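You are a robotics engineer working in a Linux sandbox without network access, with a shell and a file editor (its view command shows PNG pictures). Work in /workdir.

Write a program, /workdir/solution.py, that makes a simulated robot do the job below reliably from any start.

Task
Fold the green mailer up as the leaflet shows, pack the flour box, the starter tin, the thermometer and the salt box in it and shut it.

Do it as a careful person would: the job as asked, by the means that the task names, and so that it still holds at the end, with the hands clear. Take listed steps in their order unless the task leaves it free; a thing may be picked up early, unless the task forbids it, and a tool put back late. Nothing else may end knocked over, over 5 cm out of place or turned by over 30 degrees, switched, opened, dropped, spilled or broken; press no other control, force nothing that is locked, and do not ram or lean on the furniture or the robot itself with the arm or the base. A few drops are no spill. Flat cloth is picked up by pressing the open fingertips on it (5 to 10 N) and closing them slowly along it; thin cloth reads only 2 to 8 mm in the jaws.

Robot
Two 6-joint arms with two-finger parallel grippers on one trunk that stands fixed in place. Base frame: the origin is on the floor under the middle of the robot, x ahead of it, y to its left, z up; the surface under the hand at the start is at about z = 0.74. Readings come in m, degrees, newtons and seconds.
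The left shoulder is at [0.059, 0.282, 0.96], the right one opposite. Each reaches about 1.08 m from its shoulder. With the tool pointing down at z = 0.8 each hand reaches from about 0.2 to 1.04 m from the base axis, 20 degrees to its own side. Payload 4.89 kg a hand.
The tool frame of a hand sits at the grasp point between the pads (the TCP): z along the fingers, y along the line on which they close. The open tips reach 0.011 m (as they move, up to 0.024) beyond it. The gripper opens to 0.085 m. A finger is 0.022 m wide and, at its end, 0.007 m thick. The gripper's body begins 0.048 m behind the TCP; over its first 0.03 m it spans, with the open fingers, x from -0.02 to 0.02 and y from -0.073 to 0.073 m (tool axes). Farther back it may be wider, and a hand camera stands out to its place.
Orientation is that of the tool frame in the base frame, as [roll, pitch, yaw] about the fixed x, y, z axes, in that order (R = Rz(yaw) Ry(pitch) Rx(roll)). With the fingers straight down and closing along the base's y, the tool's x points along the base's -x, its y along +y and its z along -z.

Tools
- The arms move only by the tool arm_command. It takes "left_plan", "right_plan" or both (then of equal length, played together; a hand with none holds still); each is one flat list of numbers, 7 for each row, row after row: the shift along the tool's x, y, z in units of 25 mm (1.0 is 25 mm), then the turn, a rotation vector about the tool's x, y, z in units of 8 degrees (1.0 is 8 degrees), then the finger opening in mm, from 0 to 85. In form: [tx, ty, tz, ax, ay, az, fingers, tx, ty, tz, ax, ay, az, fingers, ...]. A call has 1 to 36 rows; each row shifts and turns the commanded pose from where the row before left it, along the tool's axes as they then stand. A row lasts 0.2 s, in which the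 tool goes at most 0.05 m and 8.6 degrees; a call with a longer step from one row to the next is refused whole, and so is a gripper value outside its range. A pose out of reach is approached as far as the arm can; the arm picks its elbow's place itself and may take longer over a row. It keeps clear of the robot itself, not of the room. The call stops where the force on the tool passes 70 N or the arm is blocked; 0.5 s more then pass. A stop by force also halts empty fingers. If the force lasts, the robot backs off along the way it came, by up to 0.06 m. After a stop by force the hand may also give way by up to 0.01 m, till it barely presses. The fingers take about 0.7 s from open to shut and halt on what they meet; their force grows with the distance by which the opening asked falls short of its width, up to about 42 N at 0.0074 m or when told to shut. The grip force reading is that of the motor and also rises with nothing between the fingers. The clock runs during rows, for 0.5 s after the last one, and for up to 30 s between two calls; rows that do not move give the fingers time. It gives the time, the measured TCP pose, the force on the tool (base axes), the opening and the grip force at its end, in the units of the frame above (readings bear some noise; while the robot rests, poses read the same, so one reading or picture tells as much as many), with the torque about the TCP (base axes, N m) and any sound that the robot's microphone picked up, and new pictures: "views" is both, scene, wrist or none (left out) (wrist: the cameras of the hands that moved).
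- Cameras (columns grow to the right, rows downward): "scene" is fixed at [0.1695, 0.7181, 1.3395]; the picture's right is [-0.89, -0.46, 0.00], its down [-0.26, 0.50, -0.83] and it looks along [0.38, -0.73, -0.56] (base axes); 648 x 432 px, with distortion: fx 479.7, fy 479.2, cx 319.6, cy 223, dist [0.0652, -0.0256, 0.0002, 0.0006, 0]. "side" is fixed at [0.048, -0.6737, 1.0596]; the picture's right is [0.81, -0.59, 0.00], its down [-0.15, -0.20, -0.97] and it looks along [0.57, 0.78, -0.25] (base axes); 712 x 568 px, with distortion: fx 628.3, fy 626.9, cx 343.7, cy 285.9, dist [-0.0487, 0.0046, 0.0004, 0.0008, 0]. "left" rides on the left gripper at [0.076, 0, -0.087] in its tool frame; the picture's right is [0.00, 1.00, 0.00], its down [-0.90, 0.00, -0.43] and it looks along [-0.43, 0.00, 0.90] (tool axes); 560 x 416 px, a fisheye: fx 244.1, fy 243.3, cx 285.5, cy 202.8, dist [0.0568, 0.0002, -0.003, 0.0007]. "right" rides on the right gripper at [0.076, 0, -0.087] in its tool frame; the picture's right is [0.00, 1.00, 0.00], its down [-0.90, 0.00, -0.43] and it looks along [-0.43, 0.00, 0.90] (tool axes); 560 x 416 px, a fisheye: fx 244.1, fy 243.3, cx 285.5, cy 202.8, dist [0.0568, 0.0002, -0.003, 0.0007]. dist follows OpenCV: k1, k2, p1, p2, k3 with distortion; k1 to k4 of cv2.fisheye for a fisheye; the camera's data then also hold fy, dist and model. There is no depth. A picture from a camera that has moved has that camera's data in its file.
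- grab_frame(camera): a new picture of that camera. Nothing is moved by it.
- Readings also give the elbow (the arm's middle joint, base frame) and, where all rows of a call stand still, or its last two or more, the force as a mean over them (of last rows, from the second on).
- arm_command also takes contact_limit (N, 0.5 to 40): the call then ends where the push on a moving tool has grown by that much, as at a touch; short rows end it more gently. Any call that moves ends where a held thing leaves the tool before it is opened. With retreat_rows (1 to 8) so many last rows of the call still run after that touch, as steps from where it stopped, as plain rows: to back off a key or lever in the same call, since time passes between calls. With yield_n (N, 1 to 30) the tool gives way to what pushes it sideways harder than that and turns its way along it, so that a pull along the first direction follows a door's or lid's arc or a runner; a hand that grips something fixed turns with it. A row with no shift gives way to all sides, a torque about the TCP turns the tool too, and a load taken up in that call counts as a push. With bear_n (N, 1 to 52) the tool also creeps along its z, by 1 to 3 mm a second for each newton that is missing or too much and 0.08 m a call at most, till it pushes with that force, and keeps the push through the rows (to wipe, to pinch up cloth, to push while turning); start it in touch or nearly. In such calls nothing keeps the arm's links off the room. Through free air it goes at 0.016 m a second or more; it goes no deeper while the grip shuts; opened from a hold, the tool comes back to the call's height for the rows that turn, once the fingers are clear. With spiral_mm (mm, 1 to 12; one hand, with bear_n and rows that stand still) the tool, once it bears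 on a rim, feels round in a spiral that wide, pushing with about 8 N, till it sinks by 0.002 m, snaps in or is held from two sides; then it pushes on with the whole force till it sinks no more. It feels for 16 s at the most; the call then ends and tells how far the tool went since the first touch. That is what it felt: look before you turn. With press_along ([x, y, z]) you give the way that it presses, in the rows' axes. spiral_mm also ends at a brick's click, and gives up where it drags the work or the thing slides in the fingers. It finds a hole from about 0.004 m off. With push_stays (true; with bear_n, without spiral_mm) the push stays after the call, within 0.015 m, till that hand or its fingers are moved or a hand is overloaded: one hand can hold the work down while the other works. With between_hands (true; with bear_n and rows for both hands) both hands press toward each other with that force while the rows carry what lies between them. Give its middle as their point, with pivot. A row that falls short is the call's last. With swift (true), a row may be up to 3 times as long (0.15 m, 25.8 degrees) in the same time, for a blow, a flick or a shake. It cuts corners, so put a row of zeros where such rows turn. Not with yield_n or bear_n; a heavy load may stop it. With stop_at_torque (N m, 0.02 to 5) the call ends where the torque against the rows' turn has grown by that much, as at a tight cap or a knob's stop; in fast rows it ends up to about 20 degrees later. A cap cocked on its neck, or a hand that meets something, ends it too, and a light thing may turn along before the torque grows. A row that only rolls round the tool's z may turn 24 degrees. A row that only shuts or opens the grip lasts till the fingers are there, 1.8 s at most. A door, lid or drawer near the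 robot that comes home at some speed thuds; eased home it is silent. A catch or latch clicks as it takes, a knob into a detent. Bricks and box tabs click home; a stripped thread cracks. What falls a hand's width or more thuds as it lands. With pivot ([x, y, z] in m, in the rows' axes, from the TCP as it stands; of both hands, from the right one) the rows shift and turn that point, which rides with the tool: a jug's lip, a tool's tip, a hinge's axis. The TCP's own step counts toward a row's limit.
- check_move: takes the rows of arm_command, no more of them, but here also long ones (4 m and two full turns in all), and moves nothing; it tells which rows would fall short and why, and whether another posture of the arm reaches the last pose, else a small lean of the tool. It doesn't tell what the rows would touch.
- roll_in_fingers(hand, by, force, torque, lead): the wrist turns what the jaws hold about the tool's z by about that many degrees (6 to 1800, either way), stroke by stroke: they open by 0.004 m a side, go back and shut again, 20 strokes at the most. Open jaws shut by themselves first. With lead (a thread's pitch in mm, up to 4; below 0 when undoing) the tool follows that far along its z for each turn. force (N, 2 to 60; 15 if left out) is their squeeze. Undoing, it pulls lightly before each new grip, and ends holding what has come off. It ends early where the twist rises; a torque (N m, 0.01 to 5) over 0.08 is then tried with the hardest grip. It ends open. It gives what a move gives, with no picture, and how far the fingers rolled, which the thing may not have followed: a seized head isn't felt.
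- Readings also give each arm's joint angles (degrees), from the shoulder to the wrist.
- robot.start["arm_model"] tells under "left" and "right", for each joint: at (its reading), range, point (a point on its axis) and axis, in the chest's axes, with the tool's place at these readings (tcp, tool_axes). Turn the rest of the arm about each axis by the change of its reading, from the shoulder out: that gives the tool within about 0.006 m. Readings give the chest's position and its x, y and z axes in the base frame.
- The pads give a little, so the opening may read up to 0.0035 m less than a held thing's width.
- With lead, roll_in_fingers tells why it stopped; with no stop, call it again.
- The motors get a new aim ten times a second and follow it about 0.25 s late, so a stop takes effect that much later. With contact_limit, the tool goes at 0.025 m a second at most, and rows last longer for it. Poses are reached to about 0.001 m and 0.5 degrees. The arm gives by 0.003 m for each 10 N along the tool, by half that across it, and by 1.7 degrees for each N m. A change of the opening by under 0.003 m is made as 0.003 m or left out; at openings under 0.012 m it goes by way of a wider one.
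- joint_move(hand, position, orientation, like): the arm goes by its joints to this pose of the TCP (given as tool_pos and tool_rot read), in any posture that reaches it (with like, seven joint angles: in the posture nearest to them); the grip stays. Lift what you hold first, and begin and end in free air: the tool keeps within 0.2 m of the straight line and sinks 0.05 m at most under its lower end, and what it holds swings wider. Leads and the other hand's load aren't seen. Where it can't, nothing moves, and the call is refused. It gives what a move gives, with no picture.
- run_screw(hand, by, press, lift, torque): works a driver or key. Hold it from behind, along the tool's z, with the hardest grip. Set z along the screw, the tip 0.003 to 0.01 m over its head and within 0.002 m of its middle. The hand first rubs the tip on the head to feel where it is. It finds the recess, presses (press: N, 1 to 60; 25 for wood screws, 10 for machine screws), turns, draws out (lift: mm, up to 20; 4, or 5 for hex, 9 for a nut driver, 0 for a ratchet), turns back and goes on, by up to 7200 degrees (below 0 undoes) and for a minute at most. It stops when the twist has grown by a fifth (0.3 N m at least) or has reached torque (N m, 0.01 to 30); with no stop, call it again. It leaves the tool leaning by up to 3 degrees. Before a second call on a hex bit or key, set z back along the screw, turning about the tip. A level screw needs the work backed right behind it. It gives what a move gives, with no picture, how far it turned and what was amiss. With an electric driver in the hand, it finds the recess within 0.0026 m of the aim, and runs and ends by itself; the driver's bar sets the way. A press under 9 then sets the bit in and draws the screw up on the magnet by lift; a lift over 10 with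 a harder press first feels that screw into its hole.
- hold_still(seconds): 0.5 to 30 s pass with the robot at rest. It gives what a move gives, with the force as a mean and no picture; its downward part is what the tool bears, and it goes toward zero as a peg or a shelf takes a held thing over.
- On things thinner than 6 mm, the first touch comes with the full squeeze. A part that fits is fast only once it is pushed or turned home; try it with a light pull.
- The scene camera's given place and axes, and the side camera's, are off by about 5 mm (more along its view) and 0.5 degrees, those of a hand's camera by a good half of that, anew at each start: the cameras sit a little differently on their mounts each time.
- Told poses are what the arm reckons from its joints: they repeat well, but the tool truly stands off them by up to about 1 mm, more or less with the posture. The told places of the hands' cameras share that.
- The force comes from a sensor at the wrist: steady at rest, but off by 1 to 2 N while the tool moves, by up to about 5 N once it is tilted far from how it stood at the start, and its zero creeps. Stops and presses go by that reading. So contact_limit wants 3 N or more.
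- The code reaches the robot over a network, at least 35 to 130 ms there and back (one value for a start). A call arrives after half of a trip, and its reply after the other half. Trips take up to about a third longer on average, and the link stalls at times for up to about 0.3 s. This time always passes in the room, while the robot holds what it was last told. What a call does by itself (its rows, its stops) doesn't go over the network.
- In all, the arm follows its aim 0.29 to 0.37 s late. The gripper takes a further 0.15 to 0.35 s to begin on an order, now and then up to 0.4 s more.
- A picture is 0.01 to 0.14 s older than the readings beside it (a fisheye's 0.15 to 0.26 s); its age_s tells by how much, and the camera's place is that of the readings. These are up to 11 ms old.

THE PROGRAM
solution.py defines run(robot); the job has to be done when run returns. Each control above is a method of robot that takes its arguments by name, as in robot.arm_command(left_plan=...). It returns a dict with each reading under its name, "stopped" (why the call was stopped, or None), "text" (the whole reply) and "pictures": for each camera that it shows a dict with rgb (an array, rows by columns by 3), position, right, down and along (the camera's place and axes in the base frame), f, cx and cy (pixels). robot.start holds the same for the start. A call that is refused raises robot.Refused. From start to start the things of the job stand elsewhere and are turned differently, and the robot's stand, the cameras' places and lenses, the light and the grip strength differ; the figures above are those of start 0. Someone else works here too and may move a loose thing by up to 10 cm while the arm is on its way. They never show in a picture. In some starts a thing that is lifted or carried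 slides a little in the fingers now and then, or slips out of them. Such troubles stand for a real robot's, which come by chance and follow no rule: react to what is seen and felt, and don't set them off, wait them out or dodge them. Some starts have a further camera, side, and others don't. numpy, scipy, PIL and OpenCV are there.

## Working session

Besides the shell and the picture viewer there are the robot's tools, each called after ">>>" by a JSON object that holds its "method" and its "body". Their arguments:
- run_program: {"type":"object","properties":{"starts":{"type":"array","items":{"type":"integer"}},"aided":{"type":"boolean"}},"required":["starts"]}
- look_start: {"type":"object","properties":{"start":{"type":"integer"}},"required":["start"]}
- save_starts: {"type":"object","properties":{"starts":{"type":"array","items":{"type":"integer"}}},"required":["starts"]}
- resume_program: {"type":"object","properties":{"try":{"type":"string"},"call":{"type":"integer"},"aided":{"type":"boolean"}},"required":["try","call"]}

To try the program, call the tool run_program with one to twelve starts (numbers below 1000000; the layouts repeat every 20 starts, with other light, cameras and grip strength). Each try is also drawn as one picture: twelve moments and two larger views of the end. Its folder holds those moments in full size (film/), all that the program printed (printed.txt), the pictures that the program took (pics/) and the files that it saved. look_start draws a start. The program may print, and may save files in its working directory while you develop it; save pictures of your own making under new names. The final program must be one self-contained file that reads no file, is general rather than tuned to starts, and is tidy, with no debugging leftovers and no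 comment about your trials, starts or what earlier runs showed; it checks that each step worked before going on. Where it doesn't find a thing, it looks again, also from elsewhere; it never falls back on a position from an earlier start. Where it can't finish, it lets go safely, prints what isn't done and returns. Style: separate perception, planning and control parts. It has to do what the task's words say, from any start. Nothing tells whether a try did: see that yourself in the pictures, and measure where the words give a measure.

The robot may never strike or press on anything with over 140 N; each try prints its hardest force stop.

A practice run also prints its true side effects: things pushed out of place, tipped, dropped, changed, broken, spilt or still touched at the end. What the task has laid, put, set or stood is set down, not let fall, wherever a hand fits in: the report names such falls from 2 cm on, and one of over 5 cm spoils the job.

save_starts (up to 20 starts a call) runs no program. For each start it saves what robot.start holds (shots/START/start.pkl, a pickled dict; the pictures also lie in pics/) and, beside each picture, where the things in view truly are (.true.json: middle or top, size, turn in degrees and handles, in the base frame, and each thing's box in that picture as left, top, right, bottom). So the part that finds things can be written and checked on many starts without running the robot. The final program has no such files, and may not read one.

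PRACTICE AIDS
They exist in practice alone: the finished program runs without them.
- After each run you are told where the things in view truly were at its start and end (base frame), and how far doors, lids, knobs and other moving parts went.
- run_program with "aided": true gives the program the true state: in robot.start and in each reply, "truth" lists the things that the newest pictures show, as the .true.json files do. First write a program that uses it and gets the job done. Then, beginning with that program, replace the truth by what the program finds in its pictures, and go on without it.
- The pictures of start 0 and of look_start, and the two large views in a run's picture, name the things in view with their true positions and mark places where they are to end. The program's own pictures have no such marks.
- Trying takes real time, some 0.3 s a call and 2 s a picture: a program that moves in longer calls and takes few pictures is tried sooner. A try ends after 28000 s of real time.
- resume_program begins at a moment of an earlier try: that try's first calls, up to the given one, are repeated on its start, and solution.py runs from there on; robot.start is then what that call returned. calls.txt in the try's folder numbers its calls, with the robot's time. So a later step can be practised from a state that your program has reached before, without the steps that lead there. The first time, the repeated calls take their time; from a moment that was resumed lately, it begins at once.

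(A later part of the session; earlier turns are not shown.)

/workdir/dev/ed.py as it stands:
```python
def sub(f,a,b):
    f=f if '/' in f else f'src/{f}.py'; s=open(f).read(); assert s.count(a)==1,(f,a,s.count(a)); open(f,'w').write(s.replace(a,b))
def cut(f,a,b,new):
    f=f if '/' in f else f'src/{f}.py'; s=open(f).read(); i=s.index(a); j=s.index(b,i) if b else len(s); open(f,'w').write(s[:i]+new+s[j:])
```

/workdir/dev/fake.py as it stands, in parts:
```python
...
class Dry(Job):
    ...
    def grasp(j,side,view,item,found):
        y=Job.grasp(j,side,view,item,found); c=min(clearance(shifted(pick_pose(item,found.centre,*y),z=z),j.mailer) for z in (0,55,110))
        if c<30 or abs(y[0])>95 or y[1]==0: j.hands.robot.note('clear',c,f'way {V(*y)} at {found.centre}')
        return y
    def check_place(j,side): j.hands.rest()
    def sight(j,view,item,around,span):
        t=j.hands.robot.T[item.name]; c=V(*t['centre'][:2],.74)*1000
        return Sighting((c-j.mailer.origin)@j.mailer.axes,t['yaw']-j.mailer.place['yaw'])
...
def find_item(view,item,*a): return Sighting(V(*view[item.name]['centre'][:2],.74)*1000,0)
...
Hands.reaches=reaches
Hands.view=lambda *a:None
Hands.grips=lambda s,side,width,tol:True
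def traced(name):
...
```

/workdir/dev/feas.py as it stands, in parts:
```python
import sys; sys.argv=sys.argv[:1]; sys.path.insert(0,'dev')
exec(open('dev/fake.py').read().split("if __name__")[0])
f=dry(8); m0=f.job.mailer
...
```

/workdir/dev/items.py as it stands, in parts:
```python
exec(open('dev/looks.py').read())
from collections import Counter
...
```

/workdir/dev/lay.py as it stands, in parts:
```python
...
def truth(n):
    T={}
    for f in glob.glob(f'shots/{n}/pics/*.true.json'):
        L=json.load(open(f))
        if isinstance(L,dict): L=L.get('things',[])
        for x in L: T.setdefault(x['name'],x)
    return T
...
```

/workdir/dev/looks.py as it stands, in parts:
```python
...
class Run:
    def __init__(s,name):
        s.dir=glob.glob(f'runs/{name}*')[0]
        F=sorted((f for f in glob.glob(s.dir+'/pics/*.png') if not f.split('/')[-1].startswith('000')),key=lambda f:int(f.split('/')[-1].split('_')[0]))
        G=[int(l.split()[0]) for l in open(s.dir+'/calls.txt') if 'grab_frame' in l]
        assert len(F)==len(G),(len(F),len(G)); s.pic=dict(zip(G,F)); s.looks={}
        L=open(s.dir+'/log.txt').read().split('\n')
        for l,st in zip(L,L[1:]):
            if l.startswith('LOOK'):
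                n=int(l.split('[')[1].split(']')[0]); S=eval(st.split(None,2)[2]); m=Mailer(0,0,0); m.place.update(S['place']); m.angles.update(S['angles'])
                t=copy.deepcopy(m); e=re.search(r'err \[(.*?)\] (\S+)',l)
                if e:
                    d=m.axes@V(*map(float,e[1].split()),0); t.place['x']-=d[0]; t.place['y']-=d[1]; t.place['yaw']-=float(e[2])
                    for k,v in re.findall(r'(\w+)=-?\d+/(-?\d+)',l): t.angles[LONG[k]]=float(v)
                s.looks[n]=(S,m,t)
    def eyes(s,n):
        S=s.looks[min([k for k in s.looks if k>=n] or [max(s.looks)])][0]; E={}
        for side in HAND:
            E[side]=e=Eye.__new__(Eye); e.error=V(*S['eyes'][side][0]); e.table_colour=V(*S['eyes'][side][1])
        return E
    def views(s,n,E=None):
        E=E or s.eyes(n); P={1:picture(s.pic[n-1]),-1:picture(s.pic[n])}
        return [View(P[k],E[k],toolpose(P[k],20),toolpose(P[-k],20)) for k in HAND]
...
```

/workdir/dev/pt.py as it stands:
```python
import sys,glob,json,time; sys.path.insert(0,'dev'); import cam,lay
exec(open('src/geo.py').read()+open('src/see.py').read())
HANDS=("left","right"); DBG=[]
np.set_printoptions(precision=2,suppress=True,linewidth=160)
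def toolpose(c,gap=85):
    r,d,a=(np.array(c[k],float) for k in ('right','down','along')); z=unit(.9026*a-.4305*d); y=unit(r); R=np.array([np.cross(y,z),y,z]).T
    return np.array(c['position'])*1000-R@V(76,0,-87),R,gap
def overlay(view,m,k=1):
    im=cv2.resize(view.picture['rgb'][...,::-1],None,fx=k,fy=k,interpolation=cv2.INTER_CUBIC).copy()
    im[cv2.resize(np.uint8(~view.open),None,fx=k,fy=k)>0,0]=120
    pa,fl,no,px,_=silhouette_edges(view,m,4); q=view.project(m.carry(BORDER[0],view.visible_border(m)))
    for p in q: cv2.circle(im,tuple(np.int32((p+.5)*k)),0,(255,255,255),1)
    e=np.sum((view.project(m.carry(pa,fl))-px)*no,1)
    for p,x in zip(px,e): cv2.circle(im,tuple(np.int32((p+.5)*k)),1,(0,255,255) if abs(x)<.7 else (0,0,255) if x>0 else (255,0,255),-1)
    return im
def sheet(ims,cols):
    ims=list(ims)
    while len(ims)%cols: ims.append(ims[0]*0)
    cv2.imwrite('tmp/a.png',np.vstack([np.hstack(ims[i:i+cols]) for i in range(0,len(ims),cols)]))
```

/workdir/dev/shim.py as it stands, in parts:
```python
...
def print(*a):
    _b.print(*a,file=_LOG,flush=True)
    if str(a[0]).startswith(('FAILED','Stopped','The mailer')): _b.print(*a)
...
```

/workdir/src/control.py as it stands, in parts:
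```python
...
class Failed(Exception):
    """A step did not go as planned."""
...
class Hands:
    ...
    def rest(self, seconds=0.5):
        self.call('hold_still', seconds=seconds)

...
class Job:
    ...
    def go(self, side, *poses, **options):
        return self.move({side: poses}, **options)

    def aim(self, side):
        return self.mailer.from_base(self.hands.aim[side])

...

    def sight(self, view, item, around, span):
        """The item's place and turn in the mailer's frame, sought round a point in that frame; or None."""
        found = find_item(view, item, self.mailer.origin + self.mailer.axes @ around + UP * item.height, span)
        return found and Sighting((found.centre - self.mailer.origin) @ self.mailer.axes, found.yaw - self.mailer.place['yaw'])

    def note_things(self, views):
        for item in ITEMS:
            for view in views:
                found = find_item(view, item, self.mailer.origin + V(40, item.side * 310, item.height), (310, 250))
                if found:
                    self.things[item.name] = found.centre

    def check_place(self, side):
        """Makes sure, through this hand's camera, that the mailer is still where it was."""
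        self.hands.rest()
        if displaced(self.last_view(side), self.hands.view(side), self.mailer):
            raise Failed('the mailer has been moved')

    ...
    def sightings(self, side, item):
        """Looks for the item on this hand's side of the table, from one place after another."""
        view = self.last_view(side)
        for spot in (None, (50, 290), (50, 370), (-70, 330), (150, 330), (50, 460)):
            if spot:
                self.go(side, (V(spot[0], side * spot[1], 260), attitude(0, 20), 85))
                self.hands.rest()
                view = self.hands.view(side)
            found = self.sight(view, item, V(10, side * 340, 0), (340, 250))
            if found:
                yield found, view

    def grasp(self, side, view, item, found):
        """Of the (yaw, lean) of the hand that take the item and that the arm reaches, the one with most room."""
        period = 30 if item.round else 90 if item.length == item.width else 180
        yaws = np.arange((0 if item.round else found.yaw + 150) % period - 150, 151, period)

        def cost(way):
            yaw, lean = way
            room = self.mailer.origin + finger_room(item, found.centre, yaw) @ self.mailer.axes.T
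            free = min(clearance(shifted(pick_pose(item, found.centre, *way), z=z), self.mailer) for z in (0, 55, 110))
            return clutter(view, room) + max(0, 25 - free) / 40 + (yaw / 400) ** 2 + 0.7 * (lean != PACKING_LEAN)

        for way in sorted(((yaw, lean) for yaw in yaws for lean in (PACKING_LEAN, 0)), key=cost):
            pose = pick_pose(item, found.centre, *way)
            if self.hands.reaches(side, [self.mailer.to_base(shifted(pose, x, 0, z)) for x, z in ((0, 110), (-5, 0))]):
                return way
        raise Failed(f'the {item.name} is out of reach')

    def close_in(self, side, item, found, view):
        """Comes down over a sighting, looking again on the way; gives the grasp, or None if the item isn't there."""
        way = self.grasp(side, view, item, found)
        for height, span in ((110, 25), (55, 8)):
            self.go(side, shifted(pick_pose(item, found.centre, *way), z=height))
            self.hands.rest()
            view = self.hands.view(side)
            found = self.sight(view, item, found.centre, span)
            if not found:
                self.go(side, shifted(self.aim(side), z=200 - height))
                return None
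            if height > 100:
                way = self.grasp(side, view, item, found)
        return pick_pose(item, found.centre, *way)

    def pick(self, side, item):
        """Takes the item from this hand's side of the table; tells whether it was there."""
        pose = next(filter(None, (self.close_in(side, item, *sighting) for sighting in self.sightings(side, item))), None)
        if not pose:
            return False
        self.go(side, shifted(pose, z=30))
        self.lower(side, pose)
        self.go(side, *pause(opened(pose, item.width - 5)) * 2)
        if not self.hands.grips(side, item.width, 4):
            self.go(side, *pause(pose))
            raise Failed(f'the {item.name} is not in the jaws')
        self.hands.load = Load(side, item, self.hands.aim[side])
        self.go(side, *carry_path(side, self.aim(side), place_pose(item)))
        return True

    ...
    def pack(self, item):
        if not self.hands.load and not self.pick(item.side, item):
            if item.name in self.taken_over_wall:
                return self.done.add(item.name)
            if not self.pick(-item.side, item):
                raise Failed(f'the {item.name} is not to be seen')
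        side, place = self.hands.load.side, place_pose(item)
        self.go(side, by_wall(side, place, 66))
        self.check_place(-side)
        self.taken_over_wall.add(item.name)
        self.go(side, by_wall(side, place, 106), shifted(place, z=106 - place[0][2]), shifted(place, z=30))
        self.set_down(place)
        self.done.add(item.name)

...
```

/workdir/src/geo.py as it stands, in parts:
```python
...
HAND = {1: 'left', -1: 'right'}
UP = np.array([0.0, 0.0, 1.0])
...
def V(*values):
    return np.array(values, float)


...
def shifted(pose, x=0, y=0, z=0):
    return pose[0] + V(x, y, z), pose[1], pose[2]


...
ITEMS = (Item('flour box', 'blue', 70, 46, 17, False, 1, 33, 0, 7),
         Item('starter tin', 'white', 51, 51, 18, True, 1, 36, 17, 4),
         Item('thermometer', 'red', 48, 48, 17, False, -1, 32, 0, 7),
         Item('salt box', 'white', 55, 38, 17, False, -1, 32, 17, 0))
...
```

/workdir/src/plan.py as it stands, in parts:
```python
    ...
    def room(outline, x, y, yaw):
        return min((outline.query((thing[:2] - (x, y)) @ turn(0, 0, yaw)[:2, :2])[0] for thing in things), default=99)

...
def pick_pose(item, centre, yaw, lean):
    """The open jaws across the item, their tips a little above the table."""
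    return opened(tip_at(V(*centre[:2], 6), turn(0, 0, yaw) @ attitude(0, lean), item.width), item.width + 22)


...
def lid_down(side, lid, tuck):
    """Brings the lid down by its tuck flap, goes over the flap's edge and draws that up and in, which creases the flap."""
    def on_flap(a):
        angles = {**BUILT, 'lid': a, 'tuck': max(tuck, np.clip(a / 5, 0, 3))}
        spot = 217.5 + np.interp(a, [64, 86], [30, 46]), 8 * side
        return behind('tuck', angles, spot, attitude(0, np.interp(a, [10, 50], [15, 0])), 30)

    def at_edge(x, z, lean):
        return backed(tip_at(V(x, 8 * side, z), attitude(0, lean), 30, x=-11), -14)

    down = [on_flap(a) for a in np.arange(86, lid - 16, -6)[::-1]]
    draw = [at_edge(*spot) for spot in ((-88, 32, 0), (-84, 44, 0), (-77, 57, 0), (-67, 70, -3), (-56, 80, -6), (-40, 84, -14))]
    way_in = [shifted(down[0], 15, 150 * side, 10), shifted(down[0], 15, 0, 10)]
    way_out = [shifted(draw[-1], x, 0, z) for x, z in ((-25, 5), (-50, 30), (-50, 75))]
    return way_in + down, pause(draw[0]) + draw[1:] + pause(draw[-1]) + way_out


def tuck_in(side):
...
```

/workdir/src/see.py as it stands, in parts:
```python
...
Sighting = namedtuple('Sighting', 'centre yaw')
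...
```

```bash
cd /workdir && python3 - <<'E'
exec(open('dev/ed.py').read())
cut('control','    def sight(self','    def check_place','''    def sight(self, view, item, around, span):
        """The item's place and turn in the mailer's frame, sought round a point in that frame; or None."""
        found = find_item(view, item, self.mailer.origin + self.mailer.axes @ around + UP * item.height, span)
        return found and Sighting((found.centre - self.mailer.origin) @ self.mailer.axes, found.yaw - self.mailer.place['yaw'])

    def scan(self, view, item, side):
        """Like sight, for all of the table that lies on this side of the mailer."""
        return self.sight(view, item, V(620 - self.mailer.place['x'], side * 330, 0) @ self.mailer.axes, (320, 240))

    def note_things(self, views):
        for item in ITEMS:
            for view in views:
                found = view.eye is self.hands.eyes[item.side] and self.scan(view, item, item.side)
                if found:
                    self.things[item.name] = self.mailer.origin + self.mailer.axes @ found.centre

''')
sub('control',"self.sight(view, item, V(10, side * 340, 0), (340, 250))","self.scan(view, item, side)")
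sub('control','''                return way
        raise Failed(f'the {item.name} is out of reach')
''','''                return way
        return None
''')
sub('control','that the arm reaches, the one with most room."""','that the arm reaches, the roomiest; or None."""')
cut('control','    def close_in(','    def pick(self','''    def close_in(self, side, item, found, view):
        """Comes down over a sighting, looking again on the way; gives the grasp, or None if the item can't be had there."""
        way = self.grasp(side, view, item, found)
        if not way:
            return None
        for height, span in ((110, 25), (55, 8)):
            self.go(side, shifted(pick_pose(item, found.centre, *way), z=height))
            self.hands.rest()
            view = self.hands.view(side)
            found = self.sight(view, item, found.centre, span)
            if found and height > 100:
                way = self.grasp(side, view, item, found)
            if not (found and way):
                self.go(side, shifted(self.aim(side), z=200 - height))
                return None
        return pick_pose(item, found.centre, *way)

''')
sub('control',"f'the {item.name} is not to be seen'","f'the {item.name} is not to be seen within reach'")
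sub('dev/looks.py',"s.dir=glob.glob(f'runs/{name}*')[0]","s.dir=sorted(glob.glob(f'runs/{name}*'))[0]")
sub('dev/fake.py',"Hands.view=lambda *a:None","Hands.view=lambda *a:None\nJob.note_things=lambda j,views:j.things.update({i.name:V(*j.hands.robot.T[i.name]['centre'])*1000 for i in ITEMS})")
E
cat > dev/items2.py <<'E'
exec(open('dev/looks.py').read())
from collections import Counter
C=Counter()
for name in sys.argv[1:]:
    r=Run(name); T=lay.truth(int(name.split('start')[1])%20)
    for n in list(r.looks)[2:13:2]:
        m=r.looks[n][1]
        for side,v in zip(HAND,r.views(n)):
            for item in ITEMS:
                f=find_item(v,item,V(620,m.place['y']+side*330,740+item.height),(320,240)); c=V(*T[item.name]['centre'][:2])*1000
                if f is None: C['none' if side==item.side else 'tn']+=1
                elif np.linalg.norm(f.centre[:2]-c)>15: C['false']+=1; print('FALSE',name,n,side,item.name,f.centre[:2],c)
                else: C['ok']+=1
print(C)
E
(python3 dev/items2.py 041_start7 041_start8 041_start10 041_start18 040_start6 > tmp/f0.txt & python3 dev/items2.py 043_start1 043_start13 043_start25 043_start28 043_start3 043_start32 > tmp/f1.txt; wait); cat tmp/f0.txt tmp/f1.txt
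```

```text
FALSE 041_start8 63 1 salt box [642.02 380.72] [ 779. -243.]
FALSE 041_start8 118 -1 salt box [364.07 -31.87] [ 779. -243.]
FALSE 041_start8 151 1 salt box [644.1  380.54] [ 779. -243.]
FALSE 041_start8 200 1 salt box [644.61 379.49] [ 779. -243.]
FALSE 041_start8 200 -1 starter tin [373.9 -34.5] [761. 351.]
FALSE 040_start6 126 1 salt box [622.43 369.39] [ 661. -152.]
FALSE 040_start6 207 1 salt box [620.12 371.17] [ 661. -152.]
Counter({'tn': 114, 'none': 73, 'ok': 46, 'false': 7})
FALSE 043_start1 96 1 salt box [408.77 229.08] [ 431. -244.]
FALSE 043_start25 63 1 salt box [604.6 183.8] [ 404. -379.]
FALSE 043_start25 96 1 salt box [605.27 184.2 ] [ 404. -379.]
FALSE 043_start28 25 1 salt box [647.62 383.24] [ 779. -243.]
FALSE 043_start28 99 1 salt box [647.59 383.54] [ 779. -243.]
FALSE 043_start28 121 1 salt box [647.   384.19] [ 779. -243.]
FALSE 043_start28 202 1 salt box [647.49 383.57] [ 779. -243.]
Counter({'tn': 137, 'ok': 99, 'none': 45, 'false': 7})
```

```bash
cd /workdir && ls runs/041_start12/film | head -3; python3 - <<'E'
import cv2,numpy as np,json,glob,sys
sys.path.insert(0,'dev')
exec(open('dev/looks.py').read())
# rectify the leaflet from a close wrist picture
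r=Run('043_start28'); ks=[k for k in sorted(r.pic) if k<25]; print(ks)
ims=[cv2.imread(r.pic[k]) for k in ks[-4:-2]]
cv2.imwrite('tmp/a.png',cv2.resize(np.hstack(ims),None,fx=1.2,fy=1.2,interpolation=cv2.INTER_CUBIC))
E
```

```text
00_0s.png
01_18s.png
02_38s.png
[3, 4, 10, 11, 14, 19, 24]
```

View /workdir/tmp/a.png

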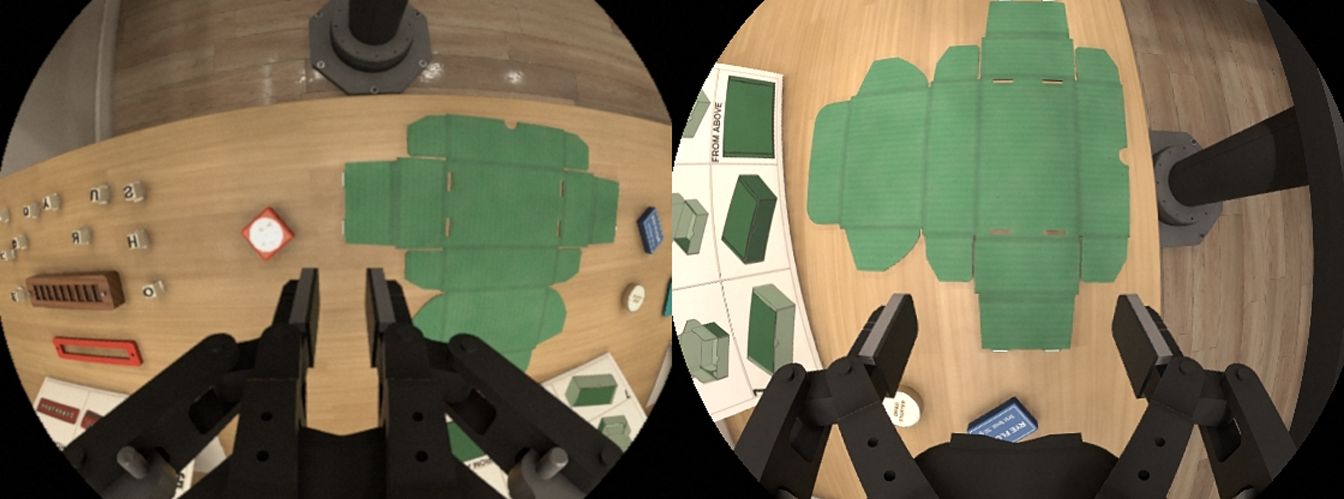

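```bash
cd /workdir && python3 - <<'E'
import cv2,numpy as np
im=cv2.imread('runs/041_start12/film/11_312s.png') if False else None
import glob
f=sorted(glob.glob('runs/041_start12/film/*'))[5]; im=cv2.imread(f); print(f,im.shape)
s=im.shape[1]/600
src=np.float32([(474-20,678-600),(612-20,753-600),(520-20,862-600),(388-20,800-600)])*s
H=cv2.getPerspectiveTransform(src,np.float32([(40,30),(640,30),(640,580),(40,580)]))
cv2.imwrite('tmp/a.png',cv2.warpPerspective(im,H,(700,660),flags=cv2.INTER_CUBIC))
E
```

```text
runs/041_start12/film/05_99s.png (400, 640, 3)
```

View /workdir/tmp/a.png

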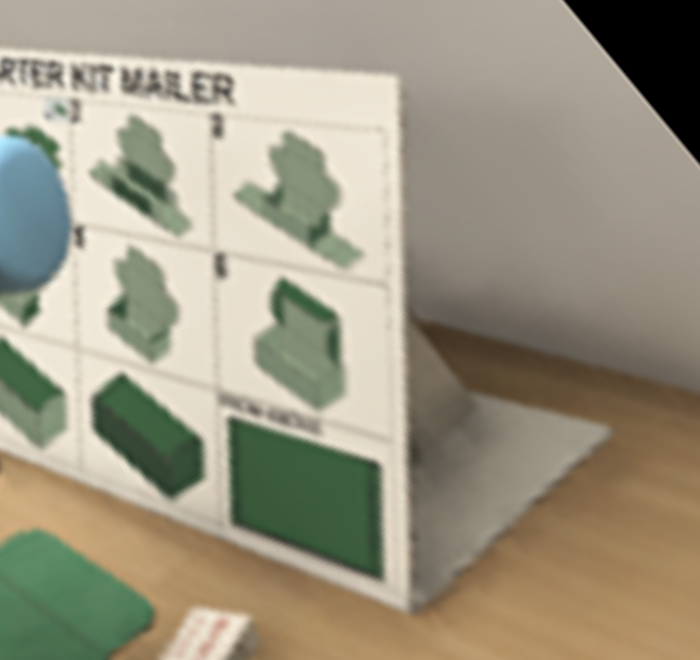

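```bash
cd /workdir && ./mk dev && ./dry 2>&1 | grep -B1 'body\|ik\|FAIL\|Err'
```

```text
6 [0.443, 0.016] 4.0 (548,36,4)
     fold_ears l body 24 0 [-120.  166.   63.]
--
13 [0.477, 0.023] -1.0 (582,3,-0)
     pack starter tin l body 8 0 [-208.  279.   26.]
```

>>> {"method": "run_program", "body": {"starts": [33,0,2,4,9,11], "aided": true}}

```text
start 33: the program ran to its end; ended at 736 s after 357 calls; force stops 0; side effects: none; picture: runs/044_start33/film.png
truly, at the start (base frame, m): green mailer middle [0.477, 0.023, 0.741], turned -91.0 degrees; flour box middle [0.673, 0.245, 0.748], turned -170.0 degrees; green mailer inside top [0.481, 0.022, 0.743], turned -91.0 degrees; starter tin middle [0.379, 0.282, 0.749], turned 147.0 degrees; thermometer middle [0.525, -0.288, 0.748], turned 8.0 degrees; salt box middle [0.377, -0.371, 0.748], turned 166.0 degrees; green mailer left inner wall middle [0.48, 0.209, 0.741], turned to 0.0 degrees (shut 90.0, open 0.0); green mailer left wall top middle [0.479, 0.177, 0.741], turned to 0.0 degrees (shut 90.0, open 0.0); green mailer right lid wing middle [0.64, -0.083, 0.741], turned to 0.0 degrees (shut 90.0, open 0.0); green mailer left outer wall middle [0.479, 0.145, 0.741], turned to -0.0 degrees (shut 90.0, open 0.0); green mailer right back ear middle [0.557, -0.092, 0.741], turned to 0.0 degrees (shut 90.0, open 0.0); green mailer left back ear middle [0.56, 0.135, 0.741], turned to 0.0 degrees (shut 90.0, open 0.0); green mailer right inner wall middle [0.474, -0.164, 0.741], turned to 0.0 degrees (shut 90.0, open 0.0); mailer leaflet middle [0.858, -0.041, 0.873], turned -91.0 degrees; green mailer right wall top middle [0.474, -0.132, 0.741], turned to 0.0 degrees (shut 90.0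, open 0.0); green mailer left lid wing middle [0.643, 0.123, 0.741], turned to 0.0 degrees (shut 90.0, open 0.0)
truly, at the end (base frame, m): green mailer middle [0.584, 0.005, 0.741], turned -88.0 degrees; flour box middle [0.585, 0.039, 0.751], turned -178.0 degrees; green mailer inside top [0.588, 0.005, 0.743], turned -88.0 degrees; starter tin middle [0.585, 0.044, 0.769], turned 147.0 degrees; thermometer middle [0.587, -0.026, 0.751], turned 2.0 degrees; salt box middle [0.586, -0.027, 0.768], turned -178.0 degrees; green mailer right wall top middle [0.587, -0.085, 0.8], turned to 89.7 degrees (shut 90.0, open 0.0); green mailer left wall top middle [0.581, 0.095, 0.799], turned to 92.4 degrees (shut 90.0, open 0.0); green mailer right outer wall middle [0.587, -0.088, 0.771], turned to 89.5 degrees (shut 90.0, open 0.0); green mailer left outer wall middle [0.581, 0.099, 0.771], turned to 89.5 degrees (shut 90.0, open 0.0); green mailer right back ear middle [0.617, -0.084, 0.769], turned to 89.5 degrees (shut 90.0, open 0.0); green mailer right lid wing middle [0.588, -0.072, 0.778], turned to 101.2 degrees (shut 90.0, open 0.0); green mailer left back ear middle [0.611, 0.096, 0.769], turned to 89.5 degrees (shut 90.0, open 0.0); green mailer left lid wing middle [0.583, 0.083, 0.778], turned to 101.2 degrees (shut 90.0, open 0.0); green mailer right inner wall middle [0.587, -0.081, 0.771], turned to 89.6 degrees (shut 90.0, open 0.0); green mailer left inner wall middle [0.581, 0.092, 0.771], turned to 86.8 degrees (shut 90.0, open 0.0)
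truly, parts that move: green mailer left inner wall turns from 90 (shut) to 0 (open) degrees: 0 at the start, 0 to 109.6 on the way, 86.8 at the end; green mailer left wall top turns from 90 (shut) to 0 (open) degrees: 0 at the start, -0.8 to 98.1 on the way, 92.4 at the end; green mailer right lid wing turns from 90 (shut) to 0 (open) degrees: 0 at the start, 0 to 168.8 on the way, 101.2 at the end; green mailer left outer wall turns from 90 (shut) to 0 (open) degrees: -0 at the start, -0.1 to 89.9 on the way, 89.5 at the end; green mailer right back ear turns from 90 (shut) to 0 (open) degrees: 0 at the start, -75.1 to 147.1 on the way, 89.5 at the end; green mailer left back ear turns from 90 (shut) to 0 (open) degrees: 0 at the start, -75.1 to 152.9 on the way, 89.5 at the end; green mailer right inner wall turns from 90 (shut) to 0 (open) degrees: 0 at the start, 0 to 110.2 on the way, 89.6 at the end; green mailer right wall top turns from 90 (shut) to 0 (open) degrees: 0 at the start, 0 to 98.1 on the way, 89.7 at the end
The mailer is folded, packed and shut.

start 0: the program ran to its end; ended at 737 s after 350 calls; force stops 0; side effects: none; picture: runs/044_start0/film.png
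truly, at the start (base frame, m): green mailer middle [0.557, -0.039, 0.741], turned -112.0 degrees; flour box middle [0.522, 0.224, 0.748], turned 48.0 degrees; green mailer inside top [0.561, -0.041, 0.743], turned -112.0 degrees; starter tin middle [0.542, 0.39, 0.749], turned -5.0 degrees; thermometer middle [0.464, -0.306, 0.748], turned 125.0 degrees; salt box middle [0.575, -0.299, 0.748], turned -159.0 degrees; green mailer right inner wall middle [0.487, -0.212, 0.741], turned to 0.0 degrees (shut 90.0, open 0.0); green mailer right wall top middle [0.499, -0.183, 0.741], turned to 0.0 degrees (shut 90.0, open 0.0); green mailer right outer wall middle [0.511, -0.153, 0.741], turned to -0.0 degrees (shut 90.0, open 0.0); green mailer right back ear middle [0.59, -0.175, 0.741], turned to 0.0 degrees (shut 90.0, open 0.0); green mailer right front ear middle [0.439, -0.113, 0.741], turned to -0.0 degrees (shut 90.0, open 0.0); green mailer right lid wing middle [0.671, -0.198, 0.741], turned to 0.0 degrees (shut 90.0, open 0.0); green mailer left inner wall middle [0.628, 0.133, 0.741], turned to 0.0 degrees (shut 90.0, open 0.0); green mailer left wall top middle [0.616, 0.104, 0.741], turned to 0.0 degrees (shut 90.0, open 0.0); green mailer back wall middle [0.634, -0.071, 0.741], turned to -0.0 degrees (shut 90.0, open 0.0); letter o block middle [0.572, -0.465, 0.753], turned -170.0 degrees
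truly, at the end (base frame, m): green mailer middle [0.617, 0.0, 0.741], turned -92.0 degrees; flour box middle [0.62, 0.031, 0.751], turned -2.0 degrees; green mailer inside top [0.621, 0.0, 0.743], turned -92.0 degrees; starter tin middle [0.62, 0.035, 0.769], turned -6.0 degrees; thermometer middle [0.616, -0.034, 0.751], turned 88.0 degrees; salt box middle [0.616, -0.034, 0.768], turned 178.0 degrees; green mailer left wall top middle [0.621, 0.09, 0.799], turned to 92.8 degrees (shut 90.0, open 0.0); green mailer right wall top middle [0.614, -0.09, 0.8], turned to 90.2 degrees (shut 90.0, open 0.0); green mailer left outer wall middle [0.621, 0.094, 0.771], turned to 89.5 degrees (shut 90.0, open 0.0); green mailer right outer wall middle [0.614, -0.093, 0.771], turned to 89.5 degrees (shut 90.0, open 0.0); green mailer left back ear middle [0.651, 0.089, 0.769], turned to 89.5 degrees (shut 90.0, open 0.0); green mailer left lid wing middle [0.622, 0.077, 0.777], turned to 102.7 degrees (shut 90.0, open 0.0); green mailer right back ear middle [0.644, -0.091, 0.769], turned to 89.5 degrees (shut 90.0, open 0.0); green mailer right lid wing middle [0.616, -0.078, 0.777], turned to 99.8 degrees (shut 90.0, open 0.0); green mailer left inner wall middle [0.621, 0.086, 0.771], turned to 86.5 degrees (shut 90.0, open 0.0); green mailer right inner wall middle [0.614, -0.086, 0.771], turned to 89.1 degrees (shut 90.0, open 0.0)
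truly, parts that move: green mailer right inner wall turns from 90 (shut) to 0 (open) degrees: 0 at the start, 0 to 110.4 on the way, 89.1 at the end; green mailer right wall top turns from 90 (shut) to 0 (open) degrees: 0 at the start, 0 to 98.2 on the way, 90.2 at the end; green mailer right outer wall turns from 90 (shut) to 0 (open) degrees: -0 at the start, -0 to 89.9 on the way, 89.5 at the end; green mailer right back ear turns from 90 (shut) to 0 (open) degrees: 0 at the start, -74.6 to 146.8 on the way, 89.5 at the end; green mailer right front ear turns from 90 (shut) to 0 (open) degrees: -0 at the start, -66.7 to 151.6 on the way, 89.5 at the end; green mailer right lid wing turns from 90 (shut) to 0 (open) degrees: 0 at the start, 0 to 167.6 on the way, 99.8 at the end; green mailer left inner wall turns from 90 (shut) to 0 (open) degrees: 0 at the start, 0 to 109.3 on the way, 86.5 at the end; green mailer left wall top turns from 90 (shut) to 0 (open) degrees: 0 at the start, -0.8 to 99.1 on the way, 92.8 at the end
The mailer is folded, packed and shut.

start 2: the program ran to its end; ended at 791 s after 366 calls; force stops 0; side effects: none; picture: runs/044_start2/film.png
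truly, at the start (base frame, m): green mailer middle [0.611, -0.046, 0.741], turned -67.0 degrees; flour box middle [0.587, 0.331, 0.748], turned 40.0 degrees; green mailer inside top [0.615, -0.044, 0.743], turned -67.0 degrees; starter tin middle [0.746, 0.195, 0.749], turned -158.0 degrees; thermometer middle [0.649, -0.324, 0.748], turned -124.0 degrees; salt box middle [0.538, -0.276, 0.748], turned 65.0 degrees; green mailer left inner wall middle [0.538, 0.126, 0.741], turned to 0.0 degrees (shut 90.0, open 0.0); green mailer left wall top middle [0.55, 0.097, 0.741], turned to 0.0 degrees (shut 90.0, open 0.0); green mailer left back ear middle [0.642, 0.091, 0.741], turned to 0.0 degrees (shut 90.0, open 0.0); green mailer right front ear middle [0.581, -0.182, 0.741], turned to -0.0 degrees (shut 90.0, open 0.0); green mailer left lid wing middle [0.722, 0.114, 0.741], turned to 0.0 degrees (shut 90.0, open 0.0); green mailer right inner wall middle [0.684, -0.217, 0.741], turned to 0.0 degrees (shut 90.0, open 0.0); green mailer left outer wall middle [0.563, 0.067, 0.741], turned to -0.0 degrees (shut 90.0, open 0.0); green mailer right wall top middle [0.672, -0.188, 0.741], turned to 0.0 degrees (shut 90.0, open 0.0); green mailer right outer wall middle [0.659, -0.158, 0.741], turned to -0.0 degrees (shut 90.0, open 0.0); letter s block middle [0.537, -0.47, 0.753], turned -82.0 degrees
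truly, at the end (base frame, m): green mailer middle [0.598, -0.003, 0.741], turned -88.0 degrees; flour box middle [0.598, 0.03, 0.751], turned 3.0 degrees; green mailer inside top [0.602, -0.003, 0.743], turned -88.0 degrees; starter tin middle [0.596, 0.034, 0.769], turned -157.0 degrees; thermometer middle [0.599, -0.037, 0.751], turned -87.0 degrees; salt box middle [0.599, -0.036, 0.768], turned 3.0 degrees; green mailer left wall top middle [0.594, 0.087, 0.799], turned to 91.9 degrees (shut 90.0, open 0.0); green mailer right wall top middle [0.601, -0.094, 0.8], turned to 90.2 degrees (shut 90.0, open 0.0); green mailer left outer wall middle [0.594, 0.09, 0.771], turned to 89.5 degrees (shut 90.0, open 0.0); green mailer right outer wall middle [0.601, -0.097, 0.771], turned to 89.5 degrees (shut 90.0, open 0.0); green mailer left lid wing middle [0.596, 0.074, 0.777], turned to 101.3 degrees (shut 90.0, open 0.0); green mailer left back ear middle [0.624, 0.088, 0.769], turned to 89.5 degrees (shut 90.0, open 0.0); green mailer right back ear middle [0.631, -0.092, 0.769], turned to 89.5 degrees (shut 90.0, open 0.0); green mailer right lid wing middle [0.602, -0.081, 0.777], turned to 101.2 degrees (shut 90.0, open 0.0); green mailer left inner wall middle [0.594, 0.083, 0.771], turned to 87.4 degrees (shut 90.0, open 0.0); green mailer right inner wall middle [0.601, -0.09, 0.771], turned to 89.1 degrees (shut 90.0, open 0.0)
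truly, parts that move: green mailer left inner wall turns from 90 (shut) to 0 (open) degrees: 0 at the start, 0 to 109.3 on the way, 87.4 at the end; green mailer left wall top turns from 90 (shut) to 0 (open) degrees: 0 at the start, 0 to 98.9 on the way, 91.9 at the end; green mailer left back ear turns from 90 (shut) to 0 (open) degrees: 0 at the start, -74.5 to 150 on the way, 89.5 at the end; green mailer right front ear turns from 90 (shut) to 0 (open) degrees: -0 at the start, -66.8 to 142.5 on the way, 89.5 at the end; green mailer left lid wing turns from 90 (shut) to 0 (open) degrees: 0 at the start, 0 to 169 on the way, 101.3 at the end; green mailer right inner wall turns from 90 (shut) to 0 (open) degrees: 0 at the start, 0 to 110.4 on the way, 89.1 at the end; green mailer left outer wall turns from 90 (shut) to 0 (open) degrees: -0 at the start, -0.4 to 90.1 on the way, 89.5 at the end; green mailer right wall top turns from 90 (shut) to 0 (open) degrees: 0 at the start, -0.9 to 98.1 on the way, 90.2 at the end
The mailer is folded, packed and shut.

start 4: the program ran to its end; ended at 920 s after 428 calls; force stops 0; side effects: none; picture: runs/044_start4/film.png
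truly, at the start (base frame, m): green mailer middle [0.588, 0.01, 0.741], turned -72.0 degrees; flour box middle [0.642, 0.309, 0.748], turned -124.0 degrees; green mailer inside top [0.592, 0.012, 0.743], turned -72.0 degrees; starter tin middle [0.536, 0.394, 0.749], turned -150.0 degrees; thermometer middle [0.762, -0.197, 0.748], turned -154.0 degrees; salt box middle [0.623, -0.252, 0.748], turned -169.0 degrees; green mailer right inner wall middle [0.646, -0.167, 0.741], turned to 0.0 degrees (shut 90.0, open 0.0); green mailer right wall top middle [0.636, -0.137, 0.741], turned to 0.0 degrees (shut 90.0, open 0.0); green mailer right outer wall middle [0.626, -0.106, 0.741], turned to -0.0 degrees (shut 90.0, open 0.0); green mailer right front ear middle [0.545, -0.123, 0.741], turned to -0.0 degrees (shut 90.0, open 0.0); green mailer left inner wall middle [0.531, 0.188, 0.741], turned to 0.0 degrees (shut 90.0, open 0.0); green mailer left back ear middle [0.631, 0.144, 0.741], turned to 0.0 degrees (shut 90.0, open 0.0); green mailer left lid wing middle [0.713, 0.159, 0.741], turned to 0.0 degrees (shut 90.0, open 0.0); green mailer right back ear middle [0.701, -0.073, 0.741], turned to 0.0 degrees (shut 90.0, open 0.0); green mailer left wall top middle [0.541, 0.158, 0.741], turned to 0.0 degrees (shut 90.0, open 0.0); green mailer left outer wall middle [0.55, 0.127, 0.741], turned to -0.0 degrees (shut 90.0, open 0.0)
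truly, at the end (base frame, m): green mailer middle [0.711, 0.021, 0.741], turned -123.0 degrees; flour box middle [0.727, 0.056, 0.751], turned 148.0 degrees; green mailer inside top [0.714, 0.019, 0.743], turned -123.0 degrees; starter tin middle [0.728, 0.058, 0.769], turned 175.0 degrees; thermometer middle [0.689, -0.004, 0.751], turned 146.0 degrees; salt box middle [0.688, -0.002, 0.768], turned 145.0 degrees; green mailer right lid wing middle [0.674, -0.048, 0.83], turned to 100.7 degrees (shut 90.0, open 0.0); green mailer left lid wing middle [0.758, 0.083, 0.83], turned to 101.1 degrees (shut 90.0, open 0.0); green mailer right wall top middle [0.662, -0.055, 0.8], turned to 90.0 degrees (shut 90.0, open 0.0); green mailer left wall top middle [0.76, 0.097, 0.799], turned to 90.5 degrees (shut 90.0, open 0.0); green mailer tuck flap middle [0.684, 0.039, 0.876], turned to 69.2 degrees (shut 90.0, open 0.0); green mailer right outer wall middle [0.66, -0.058, 0.771], turned to 89.5 degrees (shut 90.0, open 0.0); green mailer right back ear middle [0.688, -0.071, 0.769], turned to 89.5 degrees (shut 90.0, open 0.0); green mailer right inner wall middle [0.664, -0.051, 0.771], turned to 89.3 degrees (shut 90.0, open 0.0); green mailer left front ear middle [0.734, 0.113, 0.769], turned to 89.5 degrees (shut 90.0, open 0.0); green mailer left outer wall middle [0.761, 0.1, 0.771], turned to 89.5 degrees (shut 90.0, open 0.0)
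truly, parts that move: green mailer right inner wall turns from 90 (shut) to 0 (open) degrees: 0 at the start, 0 to 110 on the way, 89.3 at the end; green mailer right wall top turns from 90 (shut) to 0 (open) degrees: 0 at the start, -0.8 to 98.2 on the way, 90 at the end; green mailer right outer wall turns from 90 (shut) to 0 (open) degrees: -0 at the start, -0 to 90.4 on the way, 89.5 at the end; green mailer right front ear turns from 90 (shut) to 0 (open) degrees: -0 at the start, -68 to 144.5 on the way, 89.5 at the end; green mailer left inner wall turns from 90 (shut) to 0 (open) degrees: 0 at the start, 0 to 110.3 on the way, 88.1 at the end; green mailer left back ear turns from 90 (shut) to 0 (open) degrees: 0 at the start, -74.9 to 147.4 on the way, 89.5 at the end; green mailer left lid wing turns from 90 (shut) to 0 (open) degrees: 0 at the start, 0 to 169.1 on the way, 101.1 at the end; green mailer right back ear turns from 90 (shut) to 0 (open) degrees: 0 at the start, -74.9 to 150.6 on the way, 89.5 at the end
Stopped: could not fold the lid. Not done: shut it.

start 9: the program ran to its end; ended at 632 s after 252 calls; force stops 0; side effects: none; picture: runs/044_start9/film.png
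truly, at the start (base frame, m): green mailer middle [0.635, 0.044, 0.741], turned -107.0 degrees; flour box middle [0.861, 0.242, 0.748], turned -133.0 degrees; green mailer inside top [0.639, 0.043, 0.743], turned -107.0 degrees; starter tin middle [0.601, 0.293, 0.749], turned -132.0 degrees; thermometer middle [0.574, -0.353, 0.748], turned -30.0 degrees; salt box middle [0.753, -0.315, 0.748], turned -24.0 degrees; green mailer left front ear middle [0.59, 0.177, 0.741], turned to -0.0 degrees (shut 90.0, open 0.0); green mailer front wall middle [0.556, 0.068, 0.741], turned to 0.0 degrees (shut 90.0, open 0.0); green mailer left outer wall middle [0.671, 0.161, 0.741], turned to -0.0 degrees (shut 90.0, open 0.0); green mailer right inner wall middle [0.579, -0.134, 0.741], turned to 0.0 degrees (shut 90.0, open 0.0); green mailer left wall top middle [0.681, 0.192, 0.741], turned to 0.0 degrees (shut 90.0, open 0.0); green mailer left inner wall middle [0.69, 0.222, 0.741], turned to 0.0 degrees (shut 90.0, open 0.0); green mailer right wall top middle [0.589, -0.104, 0.741], turned to 0.0 degrees (shut 90.0, open 0.0); letter s block middle [0.587, -0.47, 0.753], turned -82.0 degrees; letter h block middle [0.652, -0.475, 0.753], turned -87.0 degrees; green mailer right outer wall middle [0.598, -0.073, 0.741], turned to -0.0 degrees (shut 90.0, open 0.0)
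truly, at the end (base frame, m): green mailer middle [0.602, -0.012, 0.741], turned -91.0 degrees; flour box middle [0.861, 0.242, 0.748], turned -133.0 degrees; green mailer inside top [0.606, -0.012, 0.743], turned -91.0 degrees; starter tin middle [0.601, 0.293, 0.749], turned -132.0 degrees; thermometer middle [0.574, -0.353, 0.748], turned -30.0 degrees; salt box middle [0.753, -0.315, 0.748], turned -24.0 degrees; green mailer right lid wing middle [0.656, -0.117, 0.853], turned to 1.0 degrees (shut 90.0, open 0.0); green mailer left lid wing middle [0.661, 0.09, 0.853], turned to 0.0 degrees (shut 90.0, open 0.0); green mailer right inner wall middle [0.6, -0.127, 0.805], turned to 64.9 degrees (shut 90.0, open 0.0); green mailer right wall top middle [0.6, -0.149, 0.785], turned to 34.5 degrees (shut 90.0, open 0.0); green mailer tuck flap middle [0.659, -0.013, 0.93], turned to 0.9 degrees (shut 90.0, open 0.0); green mailer right outer wall middle [0.6, -0.127, 0.761], turned to 43.2 degrees (shut 90.0, open 0.0); green mailer left inner wall middle [0.606, 0.174, 0.743], turned to 0.4 degrees (shut 90.0, open 0.0); green mailer right back ear middle [0.632, -0.105, 0.77], turned to 84.2 degrees (shut 90.0, open 0.0); green mailer left back ear middle [0.635, 0.079, 0.77], turned to 84.1 degrees (shut 90.0, open 0.0); green mailer lid middle [0.659, -0.013, 0.852], turned to 0.5 degrees (shut 90.0, open 0.0)
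truly, parts that move: green mailer left front ear turns from 90 (shut) to 0 (open) degrees: -0 at the start, -67.6 to 145 on the way, 80.7 at the end; green mailer front wall turns from 90 (shut) to 0 (open) degrees: 0 at the start, 0 to 159.3 on the way, 90 at the end; green mailer left outer wall turns from 90 (shut) to 0 (open) degrees: -0 at the start, -0 to 12.6 on the way, 0.5 at the end; green mailer right inner wall turns from 90 (shut) to 0 (open) degrees: 0 at the start, 0 to 124.4 on the way, 64.9 at the end; green mailer left wall top turns from 90 (shut) to 0 (open) degrees: 0 at the start, -0.8 to 0.8 on the way, 0.7 at the end; green mailer left inner wall turns from 90 (shut) to 0 (open) degrees: 0 at the start, 0 to 0.9 on the way, 0.4 at the end; green mailer right wall top turns from 90 (shut) to 0 (open) degrees: 0 at the start, 0 to 59.5 on the way, 34.5 at the end; green mailer right outer wall turns from 90 (shut) to 0 (open) degrees: -0 at the start, -0.1 to 90.5 on the way, 43.2 at the end
FAILED [172] roll_side_wall: the side wall does not fold flat
FAILED [220] roll_side_wall: the side wall does not fold flat
FAILED [241] roll_side_wall: the side wall does not fold flat
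Stopped: could not fold the right outer (the side wall does not fold flat). Not done: fold it up, pack it, shut it.

start 11: the program ran to its end; ended at 778 s after 368 calls; force stops 0; side effects: none; picture: runs/044_start11/film.png
truly, at the start (base frame, m): green mailer middle [0.54, 0.008, 0.741], turned -71.0 degrees; flour box middle [0.486, 0.314, 0.748], turned -147.0 degrees; green mailer inside top [0.543, 0.009, 0.743], turned -71.0 degrees; starter tin middle [0.385, 0.254, 0.749], turned -99.0 degrees; thermometer middle [0.487, -0.36, 0.748], turned 47.0 degrees; salt box middle [0.688, -0.338, 0.748], turned 123.0 degrees; warmer lid middle [0.687, 0.43, 0.755], turned -90.0 degrees; rye starter jar middle [0.687, 0.54, 0.778], turned -90.0 degrees; green mailer left lid wing middle [0.663, 0.159, 0.741], turned to 0.0 degrees (shut 90.0, open 0.0); green mailer right inner wall middle [0.599, -0.169, 0.741], turned to 0.0 degrees (shut 90.0, open 0.0); letter o block middle [0.572, -0.515, 0.753], turned -170.0 degrees; top frame middle [0.542, 0.485, 0.744], turned -90.0 degrees; green mailer right wall top middle [0.589, -0.139, 0.741], turned to 0.0 degrees (shut 90.0, open 0.0); letter h block middle [0.502, -0.525, 0.753], turned -87.0 degrees; green mailer left back ear middle [0.581, 0.142, 0.741], turned to 0.0 degrees (shut 90.0, open 0.0); green mailer right outer wall middle [0.579, -0.108, 0.741], turned to -0.0 degrees (shut 90.0, open 0.0)
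truly, at the end (base frame, m): green mailer middle [0.593, 0.013, 0.741], turned -87.0 degrees; flour box middle [0.593, 0.046, 0.751], turned -178.0 degrees; green mailer inside top [0.597, 0.013, 0.743], turned -87.0 degrees; starter tin middle [0.594, 0.049, 0.769], turned -96.0 degrees; thermometer middle [0.594, -0.019, 0.751], turned 4.0 degrees; salt box middle [0.593, -0.02, 0.768], turned -177.0 degrees; green mailer left wall top middle [0.588, 0.103, 0.799], turned to 92.2 degrees (shut 90.0, open 0.0); green mailer right wall top middle [0.597, -0.077, 0.8], turned to 88.0 degrees (shut 90.0, open 0.0); green mailer left outer wall middle [0.588, 0.106, 0.771], turned to 89.5 degrees (shut 90.0, open 0.0); green mailer right outer wall middle [0.597, -0.081, 0.771], turned to 89.5 degrees (shut 90.0, open 0.0); green mailer left back ear middle [0.618, 0.104, 0.769], turned to 89.5 degrees (shut 90.0, open 0.0); green mailer left lid wing middle [0.59, 0.09, 0.777], turned to 101.9 degrees (shut 90.0, open 0.0); green mailer right back ear middle [0.627, -0.076, 0.769], turned to 89.5 degrees (shut 90.0, open 0.0); green mailer left inner wall middle [0.588, 0.099, 0.771], turned to 87.1 degrees (shut 90.0, open 0.0); green mailer right lid wing middle [0.598, -0.065, 0.777], turned to 101.9 degrees (shut 90.0, open 0.0); green mailer right inner wall middle [0.597, -0.074, 0.771], turned to 91.3 degrees (shut 90.0, open 0.0)
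truly, parts that move: green mailer left lid wing turns from 90 (shut) to 0 (open) degrees: 0 at the start, 0 to 169.9 on the way, 101.9 at the end; green mailer right inner wall turns from 90 (shut) to 0 (open) degrees: 0 at the start, 0 to 110.1 on the way, 91.3 at the end; green mailer right wall top turns from 90 (shut) to 0 (open) degrees: 0 at the start, -0.8 to 98.1 on the way, 88 at the end; green mailer left back ear turns from 90 (shut) to 0 (open) degrees: 0 at the start, -74.9 to 151.8 on the way, 89.5 at the end; green mailer right outer wall turns from 90 (shut) to 0 (open) degrees: -0 at the start, -0 to 90.4 on the way, 89.5 at the end; green mailer left inner wall turns from 90 (shut) to 0 (open) degrees: 0 at the start, 0 to 110.3 on the way, 87.1 at the end; green mailer left wall top turns from 90 (shut) to 0 (open) degrees: 0 at the start, 0 to 99 on the way, 92.2 at the end; green mailer left outer wall turns from 90 (shut) to 0 (open) degrees: -0 at the start, -0 to 90.3 on the way, 89.5 at the end
FAILED [219] pack: the thing left the fingers
The mailer is folded, packed and shut.
```

```bash
cd /workdir; ./sm 044
```

```text
start0 OK qmin 0.59 err [2.6, -3.3, 0.5] clicks 4 B36/36 B99 F95/95 B93/92 rt90/91 lt90/93 rw107/100 lw104/103 L90/91
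start11 OK qmin 0.69 err [1.5, -2.3, 0.8] clicks 4 B40/39 B99 F95/95 B93/92 lt90/93 rt90/88 lw107/102 rw106/102 L90/92
  FAILED [219] pack: the thing left the fingers
  again [224] pack flour box after:  F=91 B=90 lfe=90/90 lbe=90/90 lo=90/90 lt=90/93 li=90/86 rfe=90 rbe=90/90 ro=90/90 rt=90/88 ri=90/91
start2 OK qmin 0.69 err [-1.6, -1.5, 0.5] clicks 4 B39/39 B99 F98/95 B93/92 lt90/93 rt90/90 lw105/102 rw106/101 L90/91
  sight thermometer span 8: None true (array([   5.6, -395.9,    7.8]), -114, 0)
start33 OK qmin 0.6 err [-1.7, -1.3, 0.7] clicks 4 B38/38 B99 F96/95 B93/92 rt90/90 lt90/92 rw105/101 lw105/101 L90/91
start4 NOT DONE qmin 0.63 err [1.5, 4.8, 0.6] clicks 4 B38/38 B99 F97/95 B93/92 lt90/91 rt90/91 lw107/102 rw105/101 L48/50 L36/27 L36/27 L36/26
  relook LOOK [360] t741 q [0.82, 0.82] at 646.0 13.7 -15.5 err [-0.4  0.4] 0.4
  off [360] shut_lid: rw=116/101
  again [360] shut_lid after:  F=90/90 B=90 L=48/50 T=62/62 lfe=90/90 lbe=90 lo=90/90 lt=90/91 li=90 lw=107/101 rfe=90/90 rbe=90/90 ro=90/90 rt=90/90 ri=90/89 rw=116/101
  off [382] shut_lid: rw=118/101
  again [382] shut_lid after:  F=90/90 B=90 L=36/27 T=69/69 lfe=90/90 lbe=90 lo=90/90 lt=90/91 li=90 lw=109/101 rfe=90/90 rbe=90/90 ro=90/90 rt=90/90 ri=90/89 rw=118/101
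  off [404] shut_lid: rw=120/101
  again [404] shut_lid after:  F=90/91 B=90 L=36/27 T=70/69 lfe=90/90 lbe=90 lo=90/90 lt=90/91 li=90 lw=110/101 rfe=90/90 rbe=90/90 ro=90/90 rt=90/90 ri=90/89 rw=120/101
  off [426] shut_lid: L=36/26 lw=111/101 rw=123/101
  Stopped: could not fold the lid. Not done: shut it.
start9 NOT DONE qmin 0.54 err [0.8, 2.7, -0.8] clicks 0 B40/40 B99 F95/95 B93/92 rt0 rt30/31 rt31/30 rt45/34
  FAILED [172] roll_side_wall: the side wall does not fold flat
  off [180] roll_side_wall -1: ri=0/17
  again [180] roll_side_wall -1 after:  F=92/90 B=91/90 lfe=80/81 lbe=80/84 rfe=80/86 rbe=80/84 ro=10/5 ri=0/17
  again [208] roll_side_wall -1 after:  F=92/90 B=90 lfe=80/81 lbe=80/84 rfe=90/86 rbe=90/86 ro=51/49 rt=30/31 ri=65/73
  FAILED [220] roll_side_wall: the side wall does not fold flat
  again [229] roll_side_wall -1 after:  F=92/90 B=90/90 lfe=80/81 lbe=80/84 rfe=90/85 rbe=90/85 ro=45/42 rt=31/30 ri=67/73
  FAILED [241] roll_side_wall: the side wall does not fold flat
  off [250] roll_side_wall -1: rt=45/34
  Stopped: could not fold the right outer (the side wall does not fold flat). Not done: fold it up, pack it, shut it.
```

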